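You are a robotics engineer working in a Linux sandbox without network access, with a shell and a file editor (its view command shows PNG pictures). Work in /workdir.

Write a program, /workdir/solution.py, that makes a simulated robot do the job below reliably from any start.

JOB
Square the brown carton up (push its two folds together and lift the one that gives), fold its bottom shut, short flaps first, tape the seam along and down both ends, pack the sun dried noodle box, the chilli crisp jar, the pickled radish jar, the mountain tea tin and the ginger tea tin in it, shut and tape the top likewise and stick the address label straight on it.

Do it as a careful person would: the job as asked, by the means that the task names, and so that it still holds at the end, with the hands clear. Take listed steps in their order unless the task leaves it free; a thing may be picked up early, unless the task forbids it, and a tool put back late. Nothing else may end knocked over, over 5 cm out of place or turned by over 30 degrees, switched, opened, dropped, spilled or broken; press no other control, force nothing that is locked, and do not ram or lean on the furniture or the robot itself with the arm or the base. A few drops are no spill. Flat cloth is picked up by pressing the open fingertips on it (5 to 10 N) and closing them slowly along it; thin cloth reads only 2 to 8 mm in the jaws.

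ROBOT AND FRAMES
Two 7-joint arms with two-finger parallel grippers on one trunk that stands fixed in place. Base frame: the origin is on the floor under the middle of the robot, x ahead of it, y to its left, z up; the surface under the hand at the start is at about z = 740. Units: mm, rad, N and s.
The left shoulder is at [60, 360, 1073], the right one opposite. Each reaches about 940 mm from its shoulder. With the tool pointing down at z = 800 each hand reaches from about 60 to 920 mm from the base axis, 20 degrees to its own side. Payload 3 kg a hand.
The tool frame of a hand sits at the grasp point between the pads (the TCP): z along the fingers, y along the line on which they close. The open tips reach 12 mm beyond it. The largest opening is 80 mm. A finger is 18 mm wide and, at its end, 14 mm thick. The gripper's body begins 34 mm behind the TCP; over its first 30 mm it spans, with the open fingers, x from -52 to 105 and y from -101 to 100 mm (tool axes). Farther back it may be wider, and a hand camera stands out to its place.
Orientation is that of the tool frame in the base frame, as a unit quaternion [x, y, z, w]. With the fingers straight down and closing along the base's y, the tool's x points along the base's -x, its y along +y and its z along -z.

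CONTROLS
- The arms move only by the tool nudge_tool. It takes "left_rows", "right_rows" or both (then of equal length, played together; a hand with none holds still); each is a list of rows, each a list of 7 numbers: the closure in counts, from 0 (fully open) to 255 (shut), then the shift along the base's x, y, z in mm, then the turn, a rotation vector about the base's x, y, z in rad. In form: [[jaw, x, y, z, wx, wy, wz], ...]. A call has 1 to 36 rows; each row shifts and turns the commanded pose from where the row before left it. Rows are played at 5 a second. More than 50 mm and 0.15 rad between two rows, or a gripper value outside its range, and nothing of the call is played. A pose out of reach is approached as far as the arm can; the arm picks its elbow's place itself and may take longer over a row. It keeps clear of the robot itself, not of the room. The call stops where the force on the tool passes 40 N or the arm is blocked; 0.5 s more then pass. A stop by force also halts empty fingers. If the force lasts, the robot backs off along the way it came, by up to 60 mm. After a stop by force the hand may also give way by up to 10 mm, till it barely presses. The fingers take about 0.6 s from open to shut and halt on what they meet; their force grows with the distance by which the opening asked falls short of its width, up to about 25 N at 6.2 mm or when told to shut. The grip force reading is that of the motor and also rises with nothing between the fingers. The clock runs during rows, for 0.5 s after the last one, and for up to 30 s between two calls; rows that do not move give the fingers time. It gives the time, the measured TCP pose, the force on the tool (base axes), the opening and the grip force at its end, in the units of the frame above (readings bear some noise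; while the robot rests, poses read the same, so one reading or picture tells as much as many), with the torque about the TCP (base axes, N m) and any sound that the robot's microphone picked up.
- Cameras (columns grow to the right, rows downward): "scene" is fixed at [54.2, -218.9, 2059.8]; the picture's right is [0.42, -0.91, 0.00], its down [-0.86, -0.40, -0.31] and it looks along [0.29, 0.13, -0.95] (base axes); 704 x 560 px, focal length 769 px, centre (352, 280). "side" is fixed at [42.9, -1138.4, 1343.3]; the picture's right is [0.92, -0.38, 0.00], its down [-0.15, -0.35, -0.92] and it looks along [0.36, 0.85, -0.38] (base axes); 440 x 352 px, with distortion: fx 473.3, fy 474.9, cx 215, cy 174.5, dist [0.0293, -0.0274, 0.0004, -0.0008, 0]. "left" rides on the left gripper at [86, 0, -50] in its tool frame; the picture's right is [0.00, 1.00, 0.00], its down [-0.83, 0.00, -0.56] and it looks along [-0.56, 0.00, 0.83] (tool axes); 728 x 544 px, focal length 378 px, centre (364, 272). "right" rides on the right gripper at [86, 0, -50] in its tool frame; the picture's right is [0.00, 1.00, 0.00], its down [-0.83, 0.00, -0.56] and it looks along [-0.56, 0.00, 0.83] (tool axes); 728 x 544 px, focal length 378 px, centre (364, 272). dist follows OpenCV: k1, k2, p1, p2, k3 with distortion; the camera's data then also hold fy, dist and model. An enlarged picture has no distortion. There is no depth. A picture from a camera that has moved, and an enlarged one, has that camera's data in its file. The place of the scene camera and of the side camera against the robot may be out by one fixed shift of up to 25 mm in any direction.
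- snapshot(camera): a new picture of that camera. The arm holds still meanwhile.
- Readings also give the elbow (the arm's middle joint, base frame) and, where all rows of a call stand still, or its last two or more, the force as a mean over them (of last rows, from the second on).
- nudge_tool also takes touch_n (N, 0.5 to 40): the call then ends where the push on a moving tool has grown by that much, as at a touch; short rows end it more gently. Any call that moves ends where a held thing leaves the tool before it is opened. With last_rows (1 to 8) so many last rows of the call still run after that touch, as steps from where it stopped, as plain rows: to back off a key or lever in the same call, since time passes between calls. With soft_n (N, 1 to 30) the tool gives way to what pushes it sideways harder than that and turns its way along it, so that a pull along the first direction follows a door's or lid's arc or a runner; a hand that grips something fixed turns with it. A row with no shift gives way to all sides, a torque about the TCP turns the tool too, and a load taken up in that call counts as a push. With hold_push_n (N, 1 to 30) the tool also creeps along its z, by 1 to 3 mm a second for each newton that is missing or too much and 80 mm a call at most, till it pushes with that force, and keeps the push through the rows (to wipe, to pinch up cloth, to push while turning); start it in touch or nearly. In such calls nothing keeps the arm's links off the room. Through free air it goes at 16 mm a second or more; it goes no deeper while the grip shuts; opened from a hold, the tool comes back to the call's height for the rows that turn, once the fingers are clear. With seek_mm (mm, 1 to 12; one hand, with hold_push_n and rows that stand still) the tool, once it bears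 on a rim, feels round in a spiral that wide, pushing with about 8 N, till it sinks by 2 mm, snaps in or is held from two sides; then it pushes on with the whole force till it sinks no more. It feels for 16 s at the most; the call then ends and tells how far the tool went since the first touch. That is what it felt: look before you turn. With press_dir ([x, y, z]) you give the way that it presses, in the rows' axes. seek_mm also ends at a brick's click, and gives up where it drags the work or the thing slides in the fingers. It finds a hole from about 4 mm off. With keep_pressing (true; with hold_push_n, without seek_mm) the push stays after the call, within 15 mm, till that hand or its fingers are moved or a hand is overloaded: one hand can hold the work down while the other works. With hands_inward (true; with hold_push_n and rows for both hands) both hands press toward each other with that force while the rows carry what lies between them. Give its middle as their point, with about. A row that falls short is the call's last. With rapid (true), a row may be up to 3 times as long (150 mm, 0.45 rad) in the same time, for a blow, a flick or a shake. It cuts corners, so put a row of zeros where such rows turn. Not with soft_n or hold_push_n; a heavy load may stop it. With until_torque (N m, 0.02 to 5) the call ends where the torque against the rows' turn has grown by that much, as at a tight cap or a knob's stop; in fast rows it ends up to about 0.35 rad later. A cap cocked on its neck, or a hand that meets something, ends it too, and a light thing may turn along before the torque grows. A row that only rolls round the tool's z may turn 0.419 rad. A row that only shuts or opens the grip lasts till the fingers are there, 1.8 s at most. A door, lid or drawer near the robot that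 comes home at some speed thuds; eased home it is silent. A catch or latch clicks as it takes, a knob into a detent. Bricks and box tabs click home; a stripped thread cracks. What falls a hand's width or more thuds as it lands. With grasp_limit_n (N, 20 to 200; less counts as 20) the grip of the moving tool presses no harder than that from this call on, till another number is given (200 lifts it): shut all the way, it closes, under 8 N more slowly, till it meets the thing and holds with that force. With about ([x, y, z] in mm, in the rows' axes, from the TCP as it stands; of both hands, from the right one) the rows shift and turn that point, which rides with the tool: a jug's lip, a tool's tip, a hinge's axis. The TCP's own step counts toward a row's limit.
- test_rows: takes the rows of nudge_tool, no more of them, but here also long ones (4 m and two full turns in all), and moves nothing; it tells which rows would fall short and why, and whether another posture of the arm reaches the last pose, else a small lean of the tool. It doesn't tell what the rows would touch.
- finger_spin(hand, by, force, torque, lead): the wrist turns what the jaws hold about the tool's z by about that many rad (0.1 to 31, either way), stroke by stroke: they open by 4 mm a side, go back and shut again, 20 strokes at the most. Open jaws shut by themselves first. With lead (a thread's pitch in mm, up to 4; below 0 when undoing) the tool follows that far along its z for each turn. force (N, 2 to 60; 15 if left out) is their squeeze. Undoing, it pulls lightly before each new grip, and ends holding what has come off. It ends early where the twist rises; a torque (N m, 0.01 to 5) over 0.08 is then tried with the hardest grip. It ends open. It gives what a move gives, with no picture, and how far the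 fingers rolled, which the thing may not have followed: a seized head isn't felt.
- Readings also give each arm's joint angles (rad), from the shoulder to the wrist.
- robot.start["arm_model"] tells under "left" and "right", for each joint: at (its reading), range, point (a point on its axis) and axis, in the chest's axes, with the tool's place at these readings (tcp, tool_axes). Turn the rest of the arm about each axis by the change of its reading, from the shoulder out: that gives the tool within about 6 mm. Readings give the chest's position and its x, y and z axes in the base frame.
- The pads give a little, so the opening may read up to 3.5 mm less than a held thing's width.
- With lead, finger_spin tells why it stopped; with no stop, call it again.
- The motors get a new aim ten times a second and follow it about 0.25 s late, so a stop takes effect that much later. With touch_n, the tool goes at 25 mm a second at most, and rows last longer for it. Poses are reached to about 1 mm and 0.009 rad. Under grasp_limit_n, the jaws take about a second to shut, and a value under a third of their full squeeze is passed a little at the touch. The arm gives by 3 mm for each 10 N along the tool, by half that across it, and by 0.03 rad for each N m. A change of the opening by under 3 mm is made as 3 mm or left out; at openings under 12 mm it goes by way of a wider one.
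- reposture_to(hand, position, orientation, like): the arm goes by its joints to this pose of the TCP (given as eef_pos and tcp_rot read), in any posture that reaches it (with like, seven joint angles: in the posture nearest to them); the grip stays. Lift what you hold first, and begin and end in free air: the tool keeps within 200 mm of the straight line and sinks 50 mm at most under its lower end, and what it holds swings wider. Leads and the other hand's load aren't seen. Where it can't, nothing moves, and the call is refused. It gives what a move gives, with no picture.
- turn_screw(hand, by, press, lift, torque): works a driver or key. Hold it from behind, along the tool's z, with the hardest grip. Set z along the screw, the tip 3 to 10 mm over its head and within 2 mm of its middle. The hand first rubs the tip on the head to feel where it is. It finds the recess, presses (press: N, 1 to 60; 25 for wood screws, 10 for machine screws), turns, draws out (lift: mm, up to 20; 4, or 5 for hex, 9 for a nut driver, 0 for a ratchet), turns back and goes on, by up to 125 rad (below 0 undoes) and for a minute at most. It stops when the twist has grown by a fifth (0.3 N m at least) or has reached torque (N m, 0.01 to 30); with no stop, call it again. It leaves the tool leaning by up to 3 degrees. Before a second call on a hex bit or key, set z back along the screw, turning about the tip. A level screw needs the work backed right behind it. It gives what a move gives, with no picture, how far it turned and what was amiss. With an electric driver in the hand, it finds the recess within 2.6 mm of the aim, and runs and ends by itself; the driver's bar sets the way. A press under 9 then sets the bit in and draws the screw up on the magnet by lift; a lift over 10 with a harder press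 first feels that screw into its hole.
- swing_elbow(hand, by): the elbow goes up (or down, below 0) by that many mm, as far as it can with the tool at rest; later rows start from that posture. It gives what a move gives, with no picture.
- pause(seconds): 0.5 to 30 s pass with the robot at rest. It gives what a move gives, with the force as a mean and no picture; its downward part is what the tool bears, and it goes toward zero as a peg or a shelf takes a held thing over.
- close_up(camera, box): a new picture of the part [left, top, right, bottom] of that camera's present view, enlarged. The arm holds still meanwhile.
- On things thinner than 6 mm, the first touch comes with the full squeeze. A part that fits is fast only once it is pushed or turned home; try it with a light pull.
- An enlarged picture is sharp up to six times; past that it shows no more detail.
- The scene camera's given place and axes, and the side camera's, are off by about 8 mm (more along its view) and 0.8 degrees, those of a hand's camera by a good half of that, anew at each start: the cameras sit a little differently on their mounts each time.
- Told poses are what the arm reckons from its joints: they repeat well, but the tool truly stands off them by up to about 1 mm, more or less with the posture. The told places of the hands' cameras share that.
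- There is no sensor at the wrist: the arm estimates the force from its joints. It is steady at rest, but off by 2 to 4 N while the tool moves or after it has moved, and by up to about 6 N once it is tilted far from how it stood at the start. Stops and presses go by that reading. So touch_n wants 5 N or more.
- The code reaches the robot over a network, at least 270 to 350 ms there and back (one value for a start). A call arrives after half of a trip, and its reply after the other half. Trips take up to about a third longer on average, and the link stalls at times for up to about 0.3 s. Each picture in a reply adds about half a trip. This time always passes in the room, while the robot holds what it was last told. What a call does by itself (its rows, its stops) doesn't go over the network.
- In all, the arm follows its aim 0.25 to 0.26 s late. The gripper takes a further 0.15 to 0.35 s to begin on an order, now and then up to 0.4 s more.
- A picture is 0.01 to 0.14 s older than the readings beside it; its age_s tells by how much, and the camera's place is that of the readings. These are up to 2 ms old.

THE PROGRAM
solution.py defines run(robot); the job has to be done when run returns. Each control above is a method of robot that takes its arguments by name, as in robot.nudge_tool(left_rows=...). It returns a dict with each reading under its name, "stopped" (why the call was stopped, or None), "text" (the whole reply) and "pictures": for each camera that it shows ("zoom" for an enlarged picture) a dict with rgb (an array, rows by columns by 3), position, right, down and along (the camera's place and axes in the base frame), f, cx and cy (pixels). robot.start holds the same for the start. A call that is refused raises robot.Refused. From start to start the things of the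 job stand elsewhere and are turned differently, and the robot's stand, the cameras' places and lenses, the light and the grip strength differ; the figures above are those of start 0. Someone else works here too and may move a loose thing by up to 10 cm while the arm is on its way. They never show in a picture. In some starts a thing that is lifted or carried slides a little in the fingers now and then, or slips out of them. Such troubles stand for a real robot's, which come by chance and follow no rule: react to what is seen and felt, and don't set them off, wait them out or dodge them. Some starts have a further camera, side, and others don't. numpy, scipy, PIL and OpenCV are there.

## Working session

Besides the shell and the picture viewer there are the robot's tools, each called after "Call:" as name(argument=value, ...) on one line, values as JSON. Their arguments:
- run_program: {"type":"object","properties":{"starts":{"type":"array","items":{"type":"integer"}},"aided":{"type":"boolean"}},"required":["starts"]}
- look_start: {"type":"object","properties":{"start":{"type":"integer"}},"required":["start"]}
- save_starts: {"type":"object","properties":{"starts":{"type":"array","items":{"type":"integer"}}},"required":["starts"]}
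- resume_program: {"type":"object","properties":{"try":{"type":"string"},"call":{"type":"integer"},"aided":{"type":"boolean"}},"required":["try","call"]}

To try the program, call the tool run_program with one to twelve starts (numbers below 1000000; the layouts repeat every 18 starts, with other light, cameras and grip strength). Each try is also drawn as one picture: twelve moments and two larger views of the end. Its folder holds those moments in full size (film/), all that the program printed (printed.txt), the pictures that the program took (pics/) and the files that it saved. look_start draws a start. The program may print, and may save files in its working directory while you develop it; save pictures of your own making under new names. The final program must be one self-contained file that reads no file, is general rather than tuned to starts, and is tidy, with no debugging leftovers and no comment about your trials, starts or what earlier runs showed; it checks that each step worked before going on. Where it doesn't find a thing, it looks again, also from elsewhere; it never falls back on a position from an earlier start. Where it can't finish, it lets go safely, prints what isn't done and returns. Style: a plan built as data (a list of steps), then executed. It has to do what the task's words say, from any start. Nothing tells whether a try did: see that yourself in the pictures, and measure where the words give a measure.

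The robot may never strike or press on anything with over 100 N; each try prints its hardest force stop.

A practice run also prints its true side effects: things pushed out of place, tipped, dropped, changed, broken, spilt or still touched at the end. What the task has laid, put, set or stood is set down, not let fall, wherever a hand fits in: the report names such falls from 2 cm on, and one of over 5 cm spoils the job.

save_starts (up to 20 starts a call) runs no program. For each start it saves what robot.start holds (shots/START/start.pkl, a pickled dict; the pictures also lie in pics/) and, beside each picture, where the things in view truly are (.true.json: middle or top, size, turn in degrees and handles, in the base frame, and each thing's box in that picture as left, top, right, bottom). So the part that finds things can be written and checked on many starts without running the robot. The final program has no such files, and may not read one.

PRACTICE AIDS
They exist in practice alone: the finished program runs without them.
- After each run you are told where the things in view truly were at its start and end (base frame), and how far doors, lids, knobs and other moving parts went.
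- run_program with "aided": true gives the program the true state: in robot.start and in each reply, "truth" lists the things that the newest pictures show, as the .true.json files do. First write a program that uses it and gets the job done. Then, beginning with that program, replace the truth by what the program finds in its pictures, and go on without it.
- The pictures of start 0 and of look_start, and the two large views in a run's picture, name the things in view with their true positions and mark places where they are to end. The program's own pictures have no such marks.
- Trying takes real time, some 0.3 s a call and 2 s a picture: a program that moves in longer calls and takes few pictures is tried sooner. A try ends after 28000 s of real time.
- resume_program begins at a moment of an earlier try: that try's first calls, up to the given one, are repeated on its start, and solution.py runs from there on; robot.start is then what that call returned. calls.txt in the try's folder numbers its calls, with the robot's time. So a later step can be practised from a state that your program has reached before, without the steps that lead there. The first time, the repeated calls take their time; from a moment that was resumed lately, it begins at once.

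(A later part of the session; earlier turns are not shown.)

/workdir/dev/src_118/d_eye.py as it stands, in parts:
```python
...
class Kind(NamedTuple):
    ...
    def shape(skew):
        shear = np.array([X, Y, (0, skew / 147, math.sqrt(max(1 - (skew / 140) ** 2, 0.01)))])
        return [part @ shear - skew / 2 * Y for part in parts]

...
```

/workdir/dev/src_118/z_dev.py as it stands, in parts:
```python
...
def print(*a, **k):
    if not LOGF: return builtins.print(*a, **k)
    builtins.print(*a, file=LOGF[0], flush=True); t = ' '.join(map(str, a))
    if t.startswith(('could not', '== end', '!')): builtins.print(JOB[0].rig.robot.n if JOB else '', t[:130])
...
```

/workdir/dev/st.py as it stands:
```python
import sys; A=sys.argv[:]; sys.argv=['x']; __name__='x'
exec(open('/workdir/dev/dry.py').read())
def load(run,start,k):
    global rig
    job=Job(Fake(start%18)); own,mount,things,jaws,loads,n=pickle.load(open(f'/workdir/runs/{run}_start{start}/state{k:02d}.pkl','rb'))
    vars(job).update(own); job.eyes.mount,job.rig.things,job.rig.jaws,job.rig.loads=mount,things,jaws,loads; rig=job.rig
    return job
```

```bash
cd /workdir; ls runs/118_start110; awk '/== 18 /,0' runs/118_start110/log.txt | cut -c1-220 | head -90
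```

```text
calls.txt
film
film.png
log.txt
pics
printed.txt
see257.pkl
see282.pkl
see305.pkl
see333.pkl
see376.pkl
see446.pkl
see471.pkl
see496.pkl
see519.pkl
see564.pkl
see592.pkl
see618.pkl
see644.pkl
see670.pkl
see697.pkl
see723.pkl
see753.pkl
see765.pkl
see776.pkl
see787.pkl
solution.py
state00.pkl
state01.pkl
state02.pkl
state03.pkl
state04.pkl
state05.pkl
state06.pkl
state07.pkl
state08.pkl
state09.pkl
state10.pkl
state11.pkl
state12.pkl
state13.pkl
state14.pkl
state15.pkl
state16.pkl
state17.pkl
state18.pkl
state19.pkl
state20.pkl
state21.pkl
== 18 pack the ginger tin (call 670)
   packed ginger tin 0.0
671 r [ 310 -550 1170] F[-1  1  0] w80 [-0.2 -0.9 -0.4  2.5 -0.3  1.5 -0.4]
672 l [ 490  298 1156] F[ 0  1 -1] w80 [-0.3 -0.4  0.5  2.3 -0.   1.3 -0.7]
673 l [ 463    8 1090] F[-2  1 -1] w80 [-0.4 -0.1  1.1  2.1  0.1  1.1 -0.9]
674 l [ 463    8 1090] F[-2  1 -1] w80
675 l [463   8 908] F[ 0  1 -1] w80
677 l [461   5 853] F[ 0  1 -2] w60
678 l [462   6 798] F[ 0  1 -1] w60
679 l [462   6 798] F[ 0  2 -1] w47
680 l [462   6 801] F[ 0  2 -1] w47
681 l [461   5 934] F[ 1  0 -2] w47
682 l [ 379 -182  933] F[ 0  2 -1] w47
683 l [ 379 -187  822] F[ 0  2 -2] w47
684 l [ 378 -187  806] F[-3  1  1] w47
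685 l [ 378 -187  805] F[-3  0  1] w52
686 l [ 380 -186  867] F[ 1  1 -1] w52
687 l [ 379 -186  936] F[-1  1 -2] w80
688 l [ 379 -186 1090] F[-1  1 -1] w80
689 l [ 327 -128 1127] F[ 0  1 -1] w80 [ 0.9 -0.   0.2  1.9 -0.   1.2  0.3]
690 l [ 321 -118 1136] F[ 0  1 -2] w80 [ 0.9 -0.1  0.2  2.   0.   1.2  0.2]
691 l [ 321 -119 1137] F[ 0  2 -2] w80
693 l [ 366  503 1182] F[ 0  1 -3] w80 [-0.  -0.8 -0.3  2.4 -0.2  1.4 -0.3]
694 l [ 310  550 1170] F[-1  2  0] w80 [-0.2 -0.9 -0.4  2.5 -0.3  1.5 -0.4]
695 r [ 321 -355 1137] F[-1  0  0] w80 [ 0.  -1.   0.   2.7 -0.   1.4 -0.9]
696 r [ 321 -355 1136] F[ 0 -1  0] w80
697 track: ginger tin (unseen) off -181 68 1
697 carton [ 420.4 -236.7   -0.8] -> [ 423.  -236.7   -1.3   73.4   71.6   69.2   65.7] s0.82 true [ 423.5 -237.   790. ] 0.0 {'back bottom': 90, 'back top': -67, 'back': 88, 'front top': -68, 'left bottom': 90, 'left to
   packed ginger tin 1.0
698 SNAP 
== 19 fold the short top flaps (call 698)
699 r [ 310 -550 1170] F[0 0 2] w80 [-0.2 -0.9 -0.4  2.5 -0.3  1.5 -0.4]
700 l [ 499  223 1141] F[ 0  3 -1] w80 [ 0.7 -0.4 -0.3  2.3 -0.1  1.2 -0.6]
701 l [ 427  -47 1090] F[ 0  0 -2] w80 [ 1.1 -0.  -0.3  2.1  0.1  1.  -0.8]
702 r [ 379 -481 1132] F[-1  0  0] w80 [-0.2 -0.7 -0.2  2.5 -0.1  1.3 -1.2]
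703 r [ 419 -426 1090] F[ 0 -1  0] w80 [-0.2 -0.6 -0.   2.6  0.1  1.2 -1.8]
705 l [ 427  -47 1090] F[ 0  2 -1] w80 | r [ 418 -427 1090] F[0 0 0] w80
706 l [428 -47 895] F[ 0  0 -1] w0 | r [ 418 -428  895] F[-1 -1  1] w0
707 l [427 -47 835] F[-1  2 -1] w0 | r [ 418 -427  835] F[0 0 2] w0
708 l [ 424 -196  837] F[1 0 1] w0 | r [ 422 -278  837] F[0 3 5] w0
710 l [ 427 -121 1013] F[-2  1 -1] w0 | r [ 420 -352 1014] F[0 2 1] w0
711 l [ 426 -122 1090] F[-1  1 -3] w0
712 r [ 420 -352 1090] F[0 1 0] w0
713 r [ 366 -477 1147] F[1 2 1] w0 [-0.1 -0.8 -0.2  2.5 -0.1  1.4 -0.9]
714 r [ 310 -550 1170] F[0 0 1] w0 [-0.2 -0.9 -0.4  2.5 -0.3  1.5 -0.4]
715 l [ 334 -122 1130] F[-1  1 -2] w0 [ 1.1 -0.  -0.1  2.   0.   1.2  0.1]
716 l [ 324 -119 1136] F[ 0  1 -1] w0 [ 1.1 -0.  -0.1  2.  -0.   1.2  0.2]
717 l [ 324 -118 1137] F[-1  1 -1] w80
719 l [ 437  401 1187] F[1 0 0] w80 [ 0.2 -0.6 -0.3  2.3 -0.2  1.4 -0.2]
720 l [ 310  550 1170] F[ 0  0 -1] w80 [-0.2 -0.9 -0.4  2.5 -0.3  1.5 -0.4]
721 r [ 324 -355 1136] F[ 0 -1  0] w0 [ 0.  -1.  -0.   2.7 -0.   1.4 -0.9]
722 r [ 324 -355 1136] F[0 0 0] w80
723 carton [ 423.  -236.7   -1.3] -> [ 423.7 -236.9   -1.5  -50.   -49.7   69.4   66.6] s0.81 true [ 423.5 -237.   790. ] 0.0 {'back bottom': 90, 'back top': -67, 'back': 88, 'front top': -68, 'left bottom': 90, 'left to
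724 SNAP 
== 20 raise the long top flaps (call 724)
725 r [ 310 -551 1170] F[0 0 0] w80 [-0.2 -0.8 -0.4  2.5 -0.3  1.5 -0.4]
726 l [ 510  215 1172] F[ 1  2 -2] w80 [ 0.2 -0.4  0.1  2.2 -0.2  1.2  0.5]
727 l [ 274 -233 1090] F[ 0  1 -3] w80 [ 0.6  0.1  0.6  2.  -0.1  0.8  1.3]
728 r [ 282 -605 1032] F[-1  2  1] w80 [-0.6 -0.3 -0.   2.5 -0.4  1.5 -1.1]
729 r [ 236 -612  938] F[-1  1  1] w80 [-0.8 -0.   0.1  2.5 -0.4  1.5 -1.6]
730 r [ 442 -465  902] F[-1  1 -1] w80 [-1.1  0.3  0.9  2.3 -0.4  1.4 -2.1]
731 r [ 574 -241 1090] F[0 1 1] w80 [-1.4  0.7  1.7  2.1 -0.4  1.2 -2.5]
733 l [ 274 -233 1090] F[0 1 0] w80 | r [ 573 -241 1090] F[1 2 1] w80
734 l [ 272 -233  907] F[ 0  2 -1] w0 | r [ 574 -241  907] F[-1  0  2] w0
735 l [ 272 -233  848] F[0 2 1] w0 | r [ 574 -241  847] F[-1  1  3] w0
736 l [ 339 -232  908] F[-2  0 -2] w0 | r [ 508 -242  907] F[3 0 1] w0
738 l [ 306 -234 1006] F[-1  2 -2] w0 | r [ 541 -240 1006] F[0 2 3] w0
739 l [ 306 -234 1090] F[-1  1 -1] w0
740 r [ 540 -240 1089] F[0 1 1] w0
741 r [ 414 -450  893] F[0 0 4] w0 [-1.1  0.3  1.   2.3 -0.4  1.4 -2.1]
742 r [ 220 -597  930] F[-1  2  2] w0 [-0.9  0.   0.2  2.5 -0.4  1.5 -1.6]
743 r [ 303 -572 1117] F[ 0  0 -1] w0 [-0.3 -0.6 -0.2  2.5 -0.3  1.5 -0.7]
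744 r [ 310 -550 1170] F[ 0 -1  0] w0 [-0.2 -0.8 -0.4  2.5 -0.3  1.5 -0.4]
745 l [ 546   39 1082] F[ 0  0 -1] w0 [ 0.7  0.1 -0.1  1.9 -0.2  1.2  0.8]
746 l [ 325 -119 1136] F[0 1 1] w0 [ 0.9 -0.   0.2  2.   0.   1.2  0.2]
747 l [ 324 -118 1136] F[0 0 0] w80
749 l [ 393  472 1186] F[ 0  1 -2] w80 [ 0.  -0.7 -0.3  2.4 -0.2  1.4 -0.3]
750 l [ 310  550 1170] F[ 0  2 -2] w80 [-0.2 -0.9 -0.4  2.5 -0.3  1.5 -0.4]
751 r [ 324 -355 1136] F[1 1 2] w0 [ 0.  -1.   0.   2.7 -0.   1.4 -0.9]
752 r [ 324 -356 1136] F[1 0 1] w80
753 carton [ 423.7 -236.9   -1.5] -> [ 402.1 -252.9  -27.8  -49.5  -50.4   34.6   17.3] s0.73 true [ 403.5 -252.5  790. ] -27.0 {'back bottom': 90, 'back top': -20, 'back': 88, 'front top': -35, 'left bottom': 90, 'left 
754 SNAP 
== 21 fold the long top flaps (call 754)
    score 0.00 #None
could not fold the long top flaps: the arms cannot reach their work
   at {'l': ([311.0, 549.0, 1170.0], 80.0), 'r': ([324.0, -356.0, 1136.0], 79.8)}
755 SNAP 
756 r [ 310 -550 1170] F[0 0 1] w80 [-0.2 -0.9 -0.4  2.5 -0.3  1.5 -0.4]
757 l [ 457  104 1176] F[ 0  2 -1] w80 [ 0.7 -0.3 -0.1  2.1 -0.1  1.3  0.1]
758 l [ 302 -134 1137] F[-2  0 -1] w80 [ 1.  -0.   0.1  1.9  0.   1.2  0.2]
```

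```bash
cd /workdir; python3 - <<'E'
import glob,re,numpy as np
for f in sorted(glob.glob('runs/1[01]*/log.txt')):
    step=''
    for l in open(f):
        if l.startswith('== '): step=l[3:30].strip()
        m=re.match(r'\s*(\d+) carton \[(.*?)\] -> \[(.*?)\]',l)
        if m:
            a=np.array(m[2].split(),float); b=np.array(m[3].split(),float)[:3]
            d=b-a
            if np.hypot(*d[:2])>22 or abs(d[2])>9: print(f[5:-8],step,m[1],d.round())
E
echo; grep -h "moved" runs/11[0-8]*/log.txt | grep -o "[a-z ]* moved [0-9]*" | awk '$NF>25' | sort | uniq -c | head -30
echo; for f in runs/118*/log.txt; do echo $f; awk '/^== /{s=$2} /^ *[0-9]+ [lr] \[.*\] F.* w[0-9]+ \[/{ split($0,a,/[][]/); n=split(a[2],p," "); if (p[3]<1010) print s, $0}' $f | cut -c1-100; grep -c route $f; done
```

```text
113_start78 20 fold the long top flaps 801 [-6. 23. -3.]
113_start78 20 fold the long top flaps 834 [-6. 23. -3.]
113_start78 20 fold the long top flaps 867 [-6. 23. -2.]
114_start91 10 tape the bottom (call 39 592 [21. 27.  3.]
114_start97 10 tape the bottom (call 33 402 [-173. -249.   10.]
114_start97 10 tape the bottom (call 33 412 [-187. -235.   18.]
114_start97 10 tape the bottom (call 33 421 [-139. -211.  -28.]
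114_start97 10 tape the bottom (call 33 432 [-158. -262.   26.]
114_start97 10 tape the bottom (call 33 442 [-158. -260.   26.]
114_start97 10 tape the bottom (call 33 451 [-174. -232.  -22.]
114_start97 10 tape the bottom (call 33 462 [-180. -247.  -43.]
114_start97 10 tape the bottom (call 33 472 [-164. -264.  -11.]
114_start97 10 tape the bottom (call 33 481 [-159. -268.  -10.]
118_start110 20 raise the long top flaps 753 [-22. -16. -26.]

      1  chilli jar moved 76
      1  chilli jar moved 84
      1  ginger tin moved 34
      1  ginger tin moved 37
      1  ginger tin moved 54
      1  ginger tin moved 67
      1  gun moved 31
      1  mountain tin moved 28
      1  noodle box moved 57
      1  noodle box moved 99

runs/118_start109/log.txt
4 174 l [623 -35 964] F[ 1 -1  0] w80 [ 0.6  0.5  0.   1.6 -0.   1.  -0.2]
4 181 r [ 622 -187  964] F[ 0 -2  0] w60 [ 0.3  0.2  0.   2.  -0.   0.9 -0.6]
13 522 r [ 464 -617  861] F[1 0 2] w0 [-1.2  0.6  0.5  2.   0.3  1.3 -1.5]
13 523 r [ 567 -354  986] F[ 0 -3  1] w0 [-1.3  0.6  1.3  2.  -0.1  1.3 -2. ]
20 726 r [ 485 -456  902] F[ 1 -2 -1] w0 [-0.9  0.4  0.8  2.1 -0.4  1.4 -1.9]
20 727 r [ 266 -626  946] F[ 1 -2  0] w0 [-0.7  0.   0.1  2.4 -0.4  1.5 -1.4]
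0
runs/118_start110/log.txt
4 160 l [ 515 -116  964] F[-1  1 -1] w80 [ 0.8  0.4  0.   1.7 -0.   1.  -0.1]
4 166 r [ 516 -268  964] F[1 1 0] w60 [ 0.1 -0.1  0.1  2.5  0.   0.7 -0.7]
13 541 r [ 396 -767  966] F[1 2 2] w0 [-1.6  0.4  0.7  1.9 -0.1  1.4 -1.6]
13 542 r [ 519 -421  999] F[0 1 2] w0 [-1.6  0.7  1.5  2.1 -0.3  1.4 -2.1]
13 552 r [ 460 -508  927] F[-1  1  0] w0 [-1.1  0.3  0.9  2.2 -0.5  1.4 -1.8]
13 553 r [ 346 -646 1003] F[ 0  2 -1] w0 [-1.   0.   0.4  2.2 -0.5  1.5 -1.3]
20 729 r [ 236 -612  938] F[-1  1  1] w80 [-0.8 -0.   0.1  2.5 -0.4  1.5 -1.6]
20 730 r [ 442 -465  902] F[-1  1 -1] w80 [-1.1  0.3  0.9  2.3 -0.4  1.4 -2.1]
20 741 r [ 414 -450  893] F[0 0 4] w0 [-1.1  0.3  1.   2.3 -0.4  1.4 -2.1]
20 742 r [ 220 -597  930] F[-1  2  2] w0 [-0.9  0.   0.2  2.5 -0.4  1.5 -1.6]
0
runs/118_start112/log.txt
4 124 l [527  16 970] F[ 1  0 -1] w60 [ 0.6  0.2  0.1  2.1 -0.   0.9 -0.2]
4 125 l [521  23 963] F[0 0 2] w60 [ 0.6  0.2  0.   2.1  0.   0.8 -0.2]
4 131 r [ 528 -161  984] F[ 1 -1  0] w80 [ 0.4  0.   0.   2.3 -0.   0.8 -0.4]
4 132 r [ 522 -129  964] F[2 2 2] w80 [ 0.4  0.1  0.1  2.3 -0.   0.8 -0.4]
6 228 l [366  18 949] F[0 2 0] w0 [-0.5  0.2  1.3  2.3 -0.2  1.1 -0.3]
13 501 r [ 430 -552  837] F[-2 -2  2] w0 [-1.3  0.7  0.6  2.1  0.2  1.4 -1.5]
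13 502 r [ 493 -319  979] F[ 1 -2  1] w0 [-1.5  0.8  1.5  2.2 -0.2  1.4 -2. ]
13 512 r [ 496 -384  965] F[0 1 0] w0 [-0.9  0.1  0.9  2.3 -0.4  1.3 -1.7]
16 597 r [ 392 -167  998] F[0 0 0] w80 [-1.   0.4  1.9  2.5 -1.   1.6 -1.4]
18 659 r [ 371 -267  915] F[0 0 0] w80 [-0.9  0.4  1.5  2.5 -0.8  1.6 -1.1]
18 660 r [ 383 -366  956] F[0 0 0] w80 [-0.7  0.1  1.2  2.5 -0.7  1.6 -0.7]
19 687 r [ 343 -410  917] F[ 1 -2  1] w0 [ 1.3  0.2 -1.7  2.5  0.4  1.4 -1.5]
20 706 r [ 530 -321  973] F[ 1 -2 -1] w80 [-1.   0.2  1.2  2.2 -0.3  1.3 -2. ]
20 717 r [ 422 -441  896] F[2 0 1] w0 [-1.2  0.3  1.   2.3 -0.4  1.4 -2. ]
20 718 r [ 229 -595  933] F[2 0 0] w0 [-1.  -0.   0.3  2.5 -0.4  1.5 -1.6]
21 768 l [ 313 -120  950] F[ 2 -2  1] w12 [-0.1  0.4  1.   2.3  1.   0.8  0.9]
0
runs/118_start113/log.txt
4 108 l [472  30 971] F[-2 -3  2] w60 [ 0.6  0.1  0.1  2.3 -0.   0.8 -0.1]
4 109 l [466  36 963] F[-3 -2  0] w60 [ 0.6  0.1  0.1  2.3 -0.   0.8 -0.2]
4 114 r [ 467 -117  964] F[1 1 0] w80 [ 0.4 -0.1  0.1  2.4  0.   0.8 -0.3]
13 503 l [251 -34 931] F[-2 -3  0] w0 [-0.3  0.2  1.4  2.4 -0.3  1.   1. ]
15 565 r [ 404 -335  904] F[0 1 0] w80 [-1.2  0.3  1.3  2.4 -0.4  1.3 -1.2]
15 566 r [ 407 -372  909] F[1 1 0] w80 [-1.2  0.2  1.2  2.4 -0.4  1.3 -1.1]
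16 597 r [ 338 -106 1000] F[0 0 0] w80 [-0.8  0.6  2.   2.5 -1.   1.7 -1.2]
19 678 r [ 267 -562  994] F[2 1 1] w80 [ 0.6 -0.6 -1.7  2.4  0.2  1.7 -0.9]
20 709 r [ 507 -262  959] F[ 1  0 -1] w80 [-1.   0.2  1.3  2.2 -0.4  1.2 -1.8]
20 720 r [ 471 -334  949] F[0 1 0] w0 [-0.8  0.1  1.   2.3 -0.3  1.3 -1.5]
0
runs/118_start115/log.txt
4 124 l [575  48 979] F[ 1 -1  1] w60 [ 0.5  0.3  0.1  2.  -0.   0.9 -0.2]
4 125 l [565  59 965] F[ 1 -1  1] w60 [ 0.5  0.2  0.1  2.  -0.   0.9 -0.3]
4 132 r [564 -93 964] F[ 1 -1  0] w80 [ 0.4  0.2  0.1  2.1 -0.   0.8 -0.4]
13 496 r [ 439 -546  838] F[-1  0 -1] w0 [-1.3  0.7  0.6  2.1  0.2  1.4 -1.5]
13 497 r [ 499 -302  979] F[0 1 0] w0 [-1.4  0.7  1.5  2.2 -0.2  1.4 -2. ]
13 507 r [ 502 -373  970] F[ 0  2 -1] w0 [-0.8  0.1  0.9  2.2 -0.4  1.3 -1.7]
15 563 r [ 395 -313  918] F[0 3 0] w80 [-1.1  0.4  1.5  2.5 -0.8  1.5 -1.3]
15 564 r [ 392 -397  964] F[-2  2 -1] w80 [-0.8  0.   1.1  2.5 -0.7  1.6 -0.8]
19 676 r [ 354 -399  924] F[0 3 1] w0 [ 1.5  0.3 -1.8  2.5  0.4  1.4 -1.6]
19 677 r [ 349 -418  952] F[-1  2 -2] w0 [ 0.7 -0.2 -1.1  2.5  0.1  1.5 -1. ]
20 695 r [ 529 -305  973] F[-1  0 -1] w80 [-1.   0.2  1.2  2.2 -0.3  1.3 -2. ]
20 706 r [ 484 -371  969] F[ 1  3 -2] w0 [-0.9  0.1  1.   2.2 -0.3  1.4 -1.7]
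0
```

```bash
cd /workdir; awk '/== 20 /,/== 22/' runs/118_start109/log.txt | cut -c1-330 | grep -v "w80 \[" | head -70
```

```text
== 20 raise the long top flaps (call 709)
718 l [ 357 -149 1090] F[-1  0  0] w80 | r [ 647 -225 1090] F[ 1 -2  1] w80
719 l [ 356 -149  907] F[ 0 -1  0] w0 | r [ 647 -226  908] F[ 1 -1 -1] w0
720 l [ 356 -150  847] F[ 1 -2  1] w0 | r [ 647 -226  848] F[ 0 -1  2] w0
721 l [ 420 -164  908] F[-1 -2  2] w0 | r [ 583 -212  908] F[ 4 -1  2] w0
723 l [ 389 -158 1007] F[ 0 -2  2] w0 | r [ 615 -218 1007] F[ 0 -3 -1] w0
724 l [ 388 -158 1090] F[1 0 0] w0
725 r [ 615 -218 1090] F[ 0 -1  1] w0
726 r [ 485 -456  902] F[ 1 -2 -1] w0 [-0.9  0.4  0.8  2.1 -0.4  1.4 -1.9]
727 r [ 266 -626  946] F[ 1 -2  0] w0 [-0.7  0.   0.1  2.4 -0.4  1.5 -1.4]
728 r [ 312 -576 1126] F[ 0 -3  0] w0 [-0.3 -0.6 -0.2  2.5 -0.3  1.5 -0.6]
729 r [ 309 -550 1170] F[ 1 -2  0] w0 [-0.2 -0.9 -0.4  2.5 -0.3  1.5 -0.4]
730 l [ 365 -112 1220] F[ 1 -2  0] w0 [ 0.1 -0.3  0.8  2.   0.4  1.1  0.1]
731 l [ 403  -69 1137] F[-1 -1  0] w0 [ 0.8 -0.   0.1  1.9  0.   1.2  0. ]
732 l [ 403  -69 1137] F[-1 -1  0] w80
736 r [ 402 -305 1137] F[ 0 -3  2] w0 [ 0.  -0.7  0.1  2.5  0.1  1.3 -0.8]
737 r [ 403 -306 1137] F[-1 -2  1] w80
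738 carton [ 501.9 -187.2  -14.8] -> [ 501.4 -188.4  -15.1  -49.6  -50.1   18.2   17.7] s0.79 true [ 502. -186.  790.] -15.0 {'back bottom': 90, 'back top': -19, 'back': 87, 'front top': -20, 'left bottom': 90, 'left top': 46, 'left': 93, 'right bottom': 90, 'right top': 48, 'right': 93}
739 SNAP 
== 21 fold the long top flaps (call 739)
743 l [ 464 -179 1091] F[ 1 -3 -1] w80
744 l [ 465 -180  906] F[ 1 -1  0] w80
745 l [ 464 -182  849] F[ 0 -6  4] w79
749 r [ 546 -367 1090] F[2 1 0] w80
750 r [ 545 -366  889] F[0 2 1] w60
751 r [ 564 -299  888] F[ 0 -2  2] w60
752 r [ 562 -298  889] F[-4 -1  4] w2
753 r [ 502 -280  866] F[3 5 0] w2
754 l [ 464 -179  950] F[ 0 -1  0] w80
755 l [ 549 -140  896] F[0 0 0] w0
756 l [ 549 -140  878] F[ 1 -1  0] w0
757 r [ 502 -282  867] F[2 0 0] w12
758 r [ 483 -349  867] F[0 1 0] w12
759 l [ 548 -140  858] F[-4  2  6] w0
760 r [ 374 -320  889] F[ 2  0 -1] w60
761 r [ 392 -252  889] F[ 1 -1  0] w60
762 r [ 392 -252  889] F[ 1 -1  0] w0
could not fold the long top flaps: the jaws do not hold what they should
   at {'l': ([548.0, -140.0, 858.0], 0.0), 'r': ([392.0, -252.0, 889.0], 0.0)}
763 SNAP 
764 r [ 393 -253 1090] F[ 0 -1  0] w0
765 r [ 345 -347 1095] F[1 0 1] w0 [-0.2 -0.7 -0.2  2.7  0.6  1.5  0. ]
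766 r [ 310 -550 1170] F[ 1 -1  0] w0 [-0.2 -0.9 -0.4  2.5 -0.3  1.5 -0.4]
767 l [ 548 -140 1042] F[0 1 0] w0 left hand out of reach, approached as far as the arm can: row 5 (row 5: the arm is stretched; short by 10.0 mm and 0.0 rad)
768 l [ 620  236 1223] F[-2 -1 -1] w0 [ 0.3  0.2 -0.1  1.4 -0.1  1.8  0.1]
769 l [ 384  529 1214] F[ 1 -1  0] w0 [-0.  -0.6 -0.3  2.3 -0.2  1.5 -0.3]
770 l [ 310  550 1170] F[ 0 -1  0] w0 [-0.1 -0.9 -0.4  2.5 -0.3  1.5 -0.3]
771 l [ 453   23 1156] F[ 0 -2  0] w0 [ 0.8 -0.1 -0.1  2.  -0.   1.3 -0. ]
772 l [ 402  -70 1136] F[ 0 -1  0] w0 [ 0.8 -0.   0.1  1.9  0.   1.2  0. ]
773 l [ 403  -70 1136] F[ 0 -1 -1] w80
777 r [ 402 -307 1136] F[ 1 -2  1] w0 [ 0.  -0.7  0.1  2.5  0.1  1.3 -0.8]
778 r [ 402 -307 1137] F[ 1 -1  1] w80
779 carton [ 501.4 -188.4  -15.1] -> [ 503.7 -172.4  -15.   -56.5  -56.3  -27.9   17.3] s0.77 true [ 504.5 -171.5  790. ] -15.0 {'back bottom': 90, 'back top': -19, 'back': 87, 'front top': 28, 'left bottom': 90, 'left top': 79, 'left': 93, 'right bottom': 90, 'right top': 88, 'right': 93}
783 l [ 468 -163 1089] F[0 0 0] w80
784 l [ 468 -163  906] F[0 0 0] w80
785 l [ 468 -164  846] F[-1  0  3] w80
789 r [ 506 -340 1090] F[0 0 0] w80
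790 r [ 507 -341  886] F[-1 -1  1] w60
791 r [ 524 -273  886] F[0 0 0] w60
792 r [ 525 -273  887] F[2 0 2] w3
793 r [ 504 -268  866] F[ 2 -3  2] w3
794 l [ 468 -163  949] F[0 0 0] w80
795 l [ 553 -124  896] F[0 0 0] w0
796 l [ 553 -123  877] F[0 0 0] w0
797 r [ 503 -267  866] F[ 1 -1  2] w12
798 r [ 484 -334  866] F[ 0  2 -1] w12
799 l [ 552 -124  857] F[-4  2  5] w0
800 r [ 376 -306  888] F[ 2 -2  2] w60
801 r [ 394 -238  889] F[-1  0 -1] w60
802 r [ 395 -238  889] F[ 2  0 -1] w3
```

View /workdir/runs/118_start109/film.png

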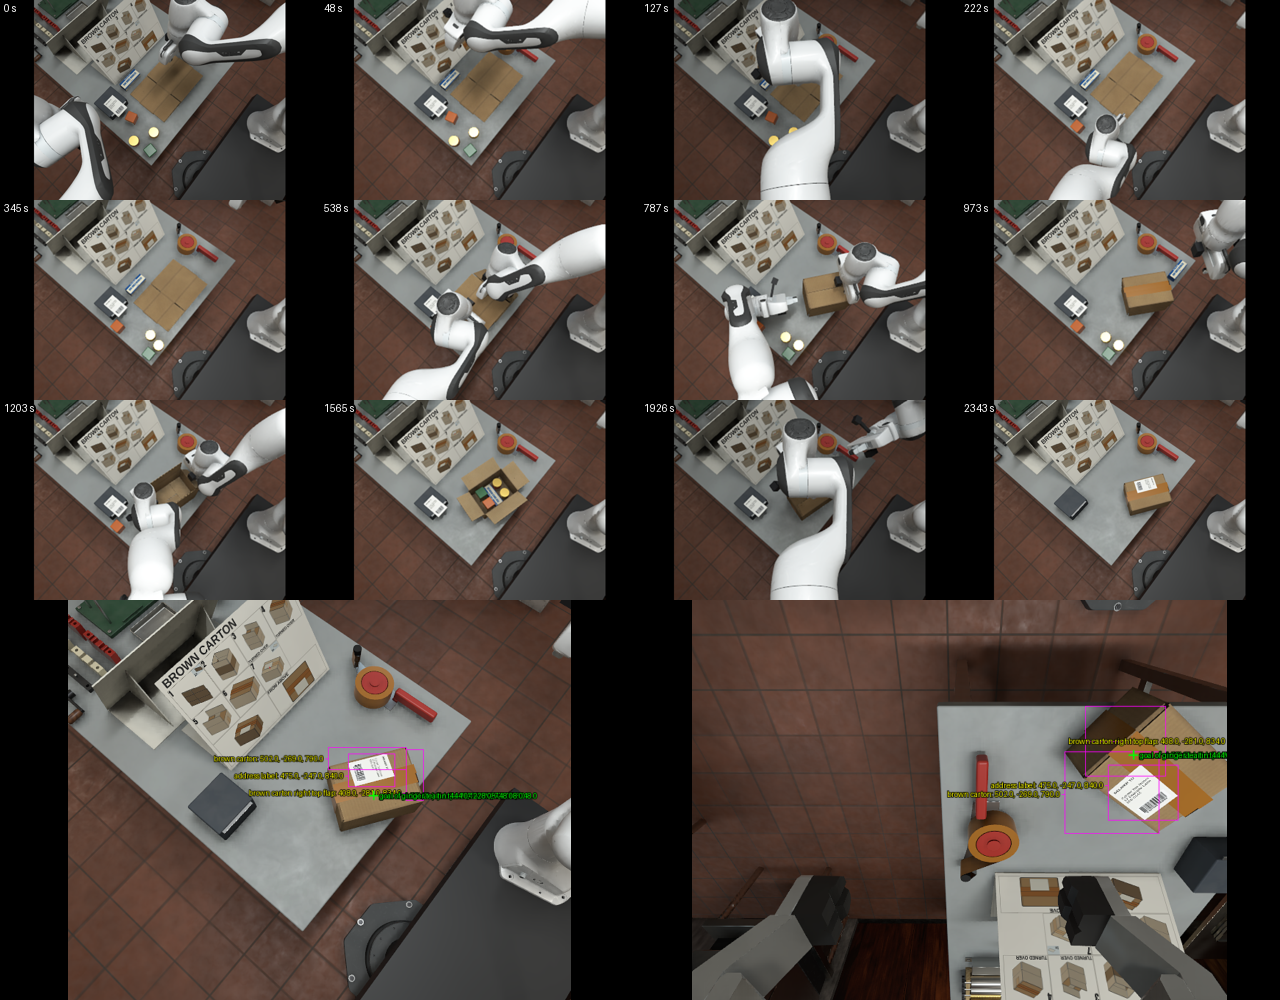

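```bash
cd /workdir; for d in runs/118*; do echo $d $(stat -c %y $d/state00.pkl | cut -c12-19) $(stat -c %y $d/solution.py | cut -c12-19) $(stat -c %y $d/film.png | cut -c12-19) $(ls $d/pics/*.png | wc -l) $(stat -c %y $(ls $d/pics/*.png | head -1) | cut -c12-19); done; grep -h cpu runs/118*/log.txt; df -h /workdir | tail -1; cat dev/dry.py dev/upto.py; cat dev/ed.py
```

```text
runs/118_start109 23:10:38 23:10:36 00:00:00 97 00:00:00
runs/118_start110 23:10:37 23:10:35 00:00:00 87 00:00:00
runs/118_start112 23:10:37 23:10:36 00:00:00 90 00:00:00
runs/118_start113 23:10:37 23:10:35 00:00:00 92 00:00:00
runs/118_start115 23:11:02 23:11:01 00:00:00 89 00:00:00
   cpu 61
   cpu 90
   cpu 87
   cpu 63
   cpu 80
   cpu 70
   cpu 67
   cpu 71
   cpu 67
   cpu 62
/dev/vda        252G  2.7G   79G   4% /
"""dry run of the plan with perfect execution"""
exec(open('/workdir/dev/layouts.py').read())
from multiprocessing import Pool
NAMES={'chilli':'chilli jar','radish':'radish jar','mountain':'mountain tin','ginger':'ginger tin','noodle':'noodle box','gun':'gun','label':'label','leaflet':'leaflet','flat':'flat'}
def world(n):
    job=Job(Fake(n)); P=true_poses(n); P['gun']=P['gun']@shift(5.2)
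    job.table,job.half_width=pickle.load(open(f'/tmp/table{n}.pkl','rb'))
    if abs(wrap(yaw_of(P['label'])-yaw_of(job.table)))>90: P['label']=P['label']@turn(Z,180)
    for k,v in P.items(): job.note(NAMES[k],v)
    return job
LOG=[]
def _prepare(self, variants, touching=WORK, f=Rig.prepare):
    sc,i,_=self.choose(variants,touching,-9); LOG.append('%.2f'%sc)
    if sc<0.04 and i is not None:
        global rig; rig=self; why(variants[i],touching); sys.stdout.flush()
    return f(self,variants,touching)
_mg=move_good
def move_good(job,name,*d):
    g=_mg(job,name,*d)
    if d[1]<TABLE+130: LOG.append("[%s %d,%d]"%(name[:3],*job.on_table(g[:3,3])[:2]))
    return g
Rig.prepare=_prepare; Rig.play=lambda s,m:None
Job.snap=lambda s,h:None; Job.track=lambda s,v,n,l=0:True; Job.see=lambda s,n:s.at[n]
Job.look_round=lambda s,*a:[]
def _fit(s,views,e,flaps):
    LOG.append('@%d,%d,%d'%(*e[:2,3],round(yaw_of(e)))); return Sight(np.r_[e[:2,3],yaw_of(e),flaps if is_standing(e) else [0]],1)
Job.fit_carton=_fit
Fake.snapshot=lambda s,camera:{'pictures':{camera:{'rgb':np.zeros((544,728,3))}}}
Rig.park=lambda s,h:None; Rig.nudge=lambda s,m:True
def packed(job,name,seen=set()):
    was=(id(job),name) in seen; seen.add((id(job),name)); KEEPJ.append(job); return was
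KEEPJ=[]
def see_label(job): return job.carton@stand(35,0,-90,LID)
def _draw(job):
    g=drawn_out(job)
    if g is not None:
        LOG.append('%.2f'%job.rig.choose([drag(h,job.at[NOODLES]@t,g@t,60) for h in HANDS for t in [shift(z=52)@turn(Z,y)@DOWN for y in (90,-90)]],WORK+(NOODLES,))[0]); job.note(NOODLES,g)
def picture(n,job):
    im=base(n,False)
    for k,p in job.at.items():
        if 'jar' in k: cv2.circle(im,tuple(px(p[:3,3]).tolist()),10,(0,160,200),1)
        if 'tin' in k: rect(im,p,23.5,23.5,(0,140,0))
        if 'noodle' in k: rect(im,p,58,22,(255,0,0))
        if 'flat' in k: rect(im,p,118,169,(30,90,160))
    return im
def dry(n,last=99):
    job=world(n); out=[]; im=None; was=['']
    for k,(text,step,*args) in enumerate(PLAN[1:last],1):
        LOG.clear(); t0=time.time()
        try: (_draw if step is draw_out_noodles else step)(job,*args)
        except Trouble as e: out.append('%s FAIL %s %s'%(step.__name__,LOG,e)); break
        if step is choose_bench: LOG.append(str((np.linalg.inv(job.table)@job.bench)[:2,3].round().tolist()+[round(yaw_of(job.bench)-yaw_of(job.table))]))
        if k==5: im=picture(n,job); rect(im,job.bench,118,169,(200,200,0))
        L=[l for l in LOG if (l[0]=='@' and l!=was[0] and not was.__setitem__(0,l)) or l[0]=='[' or (l[0] not in '@[' and float(l)<0.16)]
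        if L or time.time()-t0>30: out.append('%d%s %s%s'%(k,step.__name__[:7],' '.join(L),' (%.0fs)'%(time.time()-t0) if time.time()-t0>30 else ''))
    print("%d: "%n+"|".join(out),flush=True)
    return '%d: '%n+'|'.join(out), picture(n,job) if im is None else im
if __name__=='__main__':
    last=int(sys.argv[1]); ns=[int(a) for a in sys.argv[2:]] or range(18)
    with Pool(2) as p: R=p.starmap(dry,[(n,last) for n in ns],1)
    sheet([r[1] for r in R],'/workdir/pics/lay.png')
"""upto(n, k): the dry job of layout n before step k, cached"""
exec(open('/workdir/dev/st.py').read())
import os
def upto(n, k, fresh=False):
    global rig
    job = world(n); first = 1
    for j in range(k, 1, -1):
        f = f'/tmp/dry_{n}_{j}.pkl'
        if os.path.exists(f) and not fresh:
            own, job.rig.things = pickle.load(open(f, 'rb')); vars(job).update(own); first = j; break
    for j in range(first, k):
        text, step, *args = PLAN[j]; (_draw if step is draw_out_noodles else step)(job, *args)
        pickle.dump(({a: v for a, v in vars(job).items() if a not in ('rig', 'eyes', 'views', 'held')}, job.rig.things), open(f'/tmp/dry_{n}_{j+1}.pkl', 'wb'))
    rig = job.rig; return job
def table(job, tasks, poses, names):
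    print('pose', names)
    for p in poses:
        if job.inset(apply(p, [(-72, 0, 0), (0, 104, 0), (0, -104, 0)])) > 8:
            print('%4d %4d %4d ' % (*p[:2, 3], round(yaw_of(p))), ' '.join('%5.2f' % job.ease([t], p, -0.5, 0.3) for t in tasks), flush=True)
def sub(f,a,b):
    f='/workdir/src/'+f if '/' not in f else f
    s=open(f).read(); assert s.count(a)==1,(f,a,s.count(a)); open(f,'w').write(s.replace(a,b))
```

```bash
cd /workdir; grep -h -B1 -A1 "^could not" runs/1[01]*/log.txt | grep -v "^--" | cut -c1-150 | grep -A1 -B1 -E "left the tool|jaws do not" | head -80; echo; grep -h "^could not" runs/1[01]*/log.txt | cut -c1-100 | sort | uniq -c | sort -rn | head -40; ls -d runs/1[01]* | wc -l
```

```text
could not the handle of the gun does not lie on the camera
 71 r [293 116 830] F[2 1 0] w35 stopped in row 4 (right hand): the held thing left the tool; the commanded pose is now the measured one
could not put the goods aside: stopped in row 4 (right hand): the held thing left the tool; the commanded pose is now the measured one
   at {'l': ([310.0, 550.0, 1170.0], 80.1), 'r': ([293.0, 116.0, 830.0], 35.4)}
123 r [353 164 830] F[ 1 -1  0] w43 stopped in row 2 (right hand): the held thing left the tool; the commanded pose is now the measured one
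could not put the goods aside: stopped in row 2 (right hand): the held thing left the tool; the commanded pose is now the measured one
   at {'l': ([310.0, 550.0, 1170.0], 80.1), 'r': ([353.0, 164.0, 830.0], 43.4)}
--
   at {'l': ([310.0, 550.0, 1170.0], 79.6), 'r': ([416.0, -603.0, 964.0], 80.1)}
250 r [ 608 -148  866] F[ 1  0 -1] w37 heard: thud stopped in row 5 (right hand): the held thing left the tool; the commanded pose is now the measured
could not put the noodle box aside: stopped in row 5 (right hand): the held thing left the tool; the commanded pose is now the measured one
   at {'l': ([310.0, 550.0, 1170.0], 79.7), 'r': ([608.0, -148.0, 866.0], 37.1)}
--
   at {'l': ([311.0, 549.0, 1170.0], 79.6), 'r': ([506.0, -604.0, 964.0], 80.1)}
 86 r [330  52 881] F[-2  0  0] w42 stopped in row 4 (right hand): the held thing left the tool; the commanded pose is now the measured one
could not put the goods aside: stopped in row 4 (right hand): the held thing left the tool; the commanded pose is now the measured one
   at {'l': ([310.0, 550.0, 1170.0], 80.2), 'r': ([330.0, 52.0, 881.0], 42.2)}
813 l [ 383 -123  891] F[1 1 0] w0
could not fold the long top flaps: the jaws do not hold what they should
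   at {'l': ([383.0, -123.0, 891.0], 0.0), 'r': ([474.0, -277.0, 857.0], 0.0)}
--
785 l [ 515 -101  888] F[-1  3  3] w0
could not fold the long top flaps: the jaws do not hold what they should
   at {'l': ([515.0, -101.0, 888.0], 0.0), 'r': ([385.0, -187.0, 846.0], 80.1)}
--
 63 l [535  10 798] F[1 0 1] w0
could not put the goods aside: the jaws do not hold what they should
   at {'l': ([535.0, 10.0, 798.0], 0.0), 'r': ([310.0, -550.0, 1170.0], 80.1)}
--
 79 l [570  35 797] F[2 3 0] w0
could not put the goods aside: the jaws do not hold what they should
   at {'l': ([570.0, 35.0, 797.0], 0.0), 'r': ([310.0, -550.0, 1170.0], 80.0)}
--
   at {'l': ([461.0, -175.0, 1090.0], 0.0), 'r': ([578.0, -306.0, 1053.0], 0.0)}
 89 r [293  66 831] F[ 0 -1  0] w43 stopped in row 2 (right hand): the held thing left the tool; the commanded pose is now the measured one
could not put the goods aside: stopped in row 2 (right hand): the held thing left the tool; the commanded pose is now the measured one
   at {'l': ([310.0, 550.0, 1170.0], 80.0), 'r': ([293.0, 66.0, 831.0], 43.1)}
--
 82 r [332  42 797] F[ 0  1 -1] w1
could not put the goods aside: the jaws do not hold what they should
   at {'l': ([310.0, 550.0, 1170.0], 80.0), 'r': ([332.0, 42.0, 797.0], 0.8)}
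--
762 r [ 392 -252  889] F[ 1 -1  0] w0
could not fold the long top flaps: the jaws do not hold what they should
   at {'l': ([548.0, -140.0, 858.0], 0.0), 'r': ([392.0, -252.0, 889.0], 0.0)}
100 r [332 -35 798] F[ 0  0 -1] w0
could not put the goods aside: the jaws do not hold what they should
   at {'l': ([310.0, 550.0, 1170.0], 80.0), 'r': ([332.0, -35.0, 798.0], 0.0)}

     20 could not spread the top flaps: it found no way there; nothing moved
     16 could not pack the noodle box: the noodle box is not to be seen
      4 could not put the goods aside: the jaws do not hold what they should
      4 could not fold the long top flaps: the arms cannot reach their work
      4 could not fold the long bottom flaps: the carton is not to be seen as it should be
      3 could not tape the bottom: the carton is not to be seen as it should be
      3 could not fold the long top flaps: the jaws do not hold what they should
      3 could not fold the long top flaps: the carton is not to be seen as it should be
      2 could not put the goods aside: stopped in row 4 (right hand): the held thing left the tool; the comm
      2 could not put the goods aside: stopped in row 2 (right hand): the held thing left the tool; the comm
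      1 could not the handle of the gun does not lie on the camera
      1 could not tape the bottom: stopped in row 7 (right hand): the arm was blocked (upper arm on the othe
      1 could not tape the bottom: stopped in row 7 (left hand): the arm was blocked (hand on something outs
      1 could not tape the bottom: no snap was heard
      1 could not tape the bottom: no rip was heard
      1 could not put the noodle box aside: stopped in row 5 (right hand): the held thing left the tool; the
      1 could not fold the short top flaps: out of reach
46
```

```bash
cd /workdir; cat dev/layouts.py dev/st.py; ls shots/15 shots/15/pics; python3 - <<'E'
import cv2,numpy as np
a=[cv2.imread(f'/workdir/shots/{n}/pics/000_scene.png') for n in (15,16)]
h=max(i.shape[0] for i in a)
cv2.imwrite('/workdir/pics/m1.png',np.hstack([np.pad(i,((0,h-i.shape[0]),(0,0),(0,0))) for i in a]))
E
```

```text
exec(open('/workdir/dev/off.py').read())
def canvas(table, half):
    im=np.full((330,400,3),255,np.uint8)
    return im
def px(p): # base frame -> picture, x up, y left; 0.42 px/mm
    p=np.asarray(p); return np.int32(np.round(np.stack([200-(p[...,1]+150)*0.4, 325-(p[...,0]-130)*0.4],-1)))
def rect(im,pose,hx,hy,c,t=1):
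    cv2.polylines(im,[px(apply(pose,[(-hx,-hy,0),(hx,-hy,0),(hx,hy,0),(-hx,hy,0)]))],True,c,t)
def base(n,goods=True):
    P=true_poses(n); table,half=pickle.load(open(f'/tmp/table{n}.pkl','rb')); im=canvas(table,half)
    rect(im,table@shift(350),350,half,(150,150,150))
    rect(im,P['leaflet']@shift(48),48,210,(0,0,0))
    rect(im,P['label']@shift(33),60,60,(60,60,60)); rect(im,P['label'],50,31,(200,0,200))
    g=P['gun']; cv2.circle(im,tuple(px(g[:3,3]).tolist()),20,(0,0,255),1); rect(im,g@shift(-125,-27),65,13,(0,0,255)); rect(im,g@shift(80,-45),40,28,(0,0,255))
    if goods:
        rect(im,P['flat'],118,169,(30,90,160))
        for k in('chilli','radish'): cv2.circle(im,tuple(px(P[k][:3,3]).tolist()),10,(0,160,200),1)
        for k in('mountain','ginger'): rect(im,P[k],23.5,23.5,(0,140,0))
        rect(im,P['noodle'],58,22,(255,0,0))
    cv2.putText(im,str(n),(3,15),0,.5,(0,0,0)); cv2.drawMarker(im,tuple(px([410,-160,0]).tolist()),(0,0,0),0,6)
    return im
def sheet(ims,out,cols=5):
    ims=list(ims)
    while len(ims)%cols: ims.append(np.zeros_like(ims[0]))
    cv2.imwrite(out,np.vstack([np.hstack(ims[i:i+cols]) for i in range(0,len(ims),cols)]))
if __name__=='__main__' and len(sys.argv)>1 and sys.argv[1]=='draw': sheet([base(n) for n in range(18)],'/workdir/pics/lay.png')
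import sys; A=sys.argv[:]; sys.argv=['x']; __name__='x'
exec(open('/workdir/dev/dry.py').read())
def load(run,start,k):
    global rig
    job=Job(Fake(start%18)); own,mount,things,jaws,loads,n=pickle.load(open(f'/workdir/runs/{run}_start{start}/state{k:02d}.pkl','rb'))
    vars(job).update(own); job.eyes.mount,job.rig.things,job.rig.jaws,job.rig.loads=mount,things,jaws,loads; rig=job.rig
    return job
shots/15:
pics
start.pkl

shots/15/pics:
000_left.json
000_left.png
000_left.true.json
000_right.json
000_right.png
000_right.true.json
000_scene.json
000_scene.png
000_scene.true.json
000_side.json
000_side.png
000_side.true.json
```

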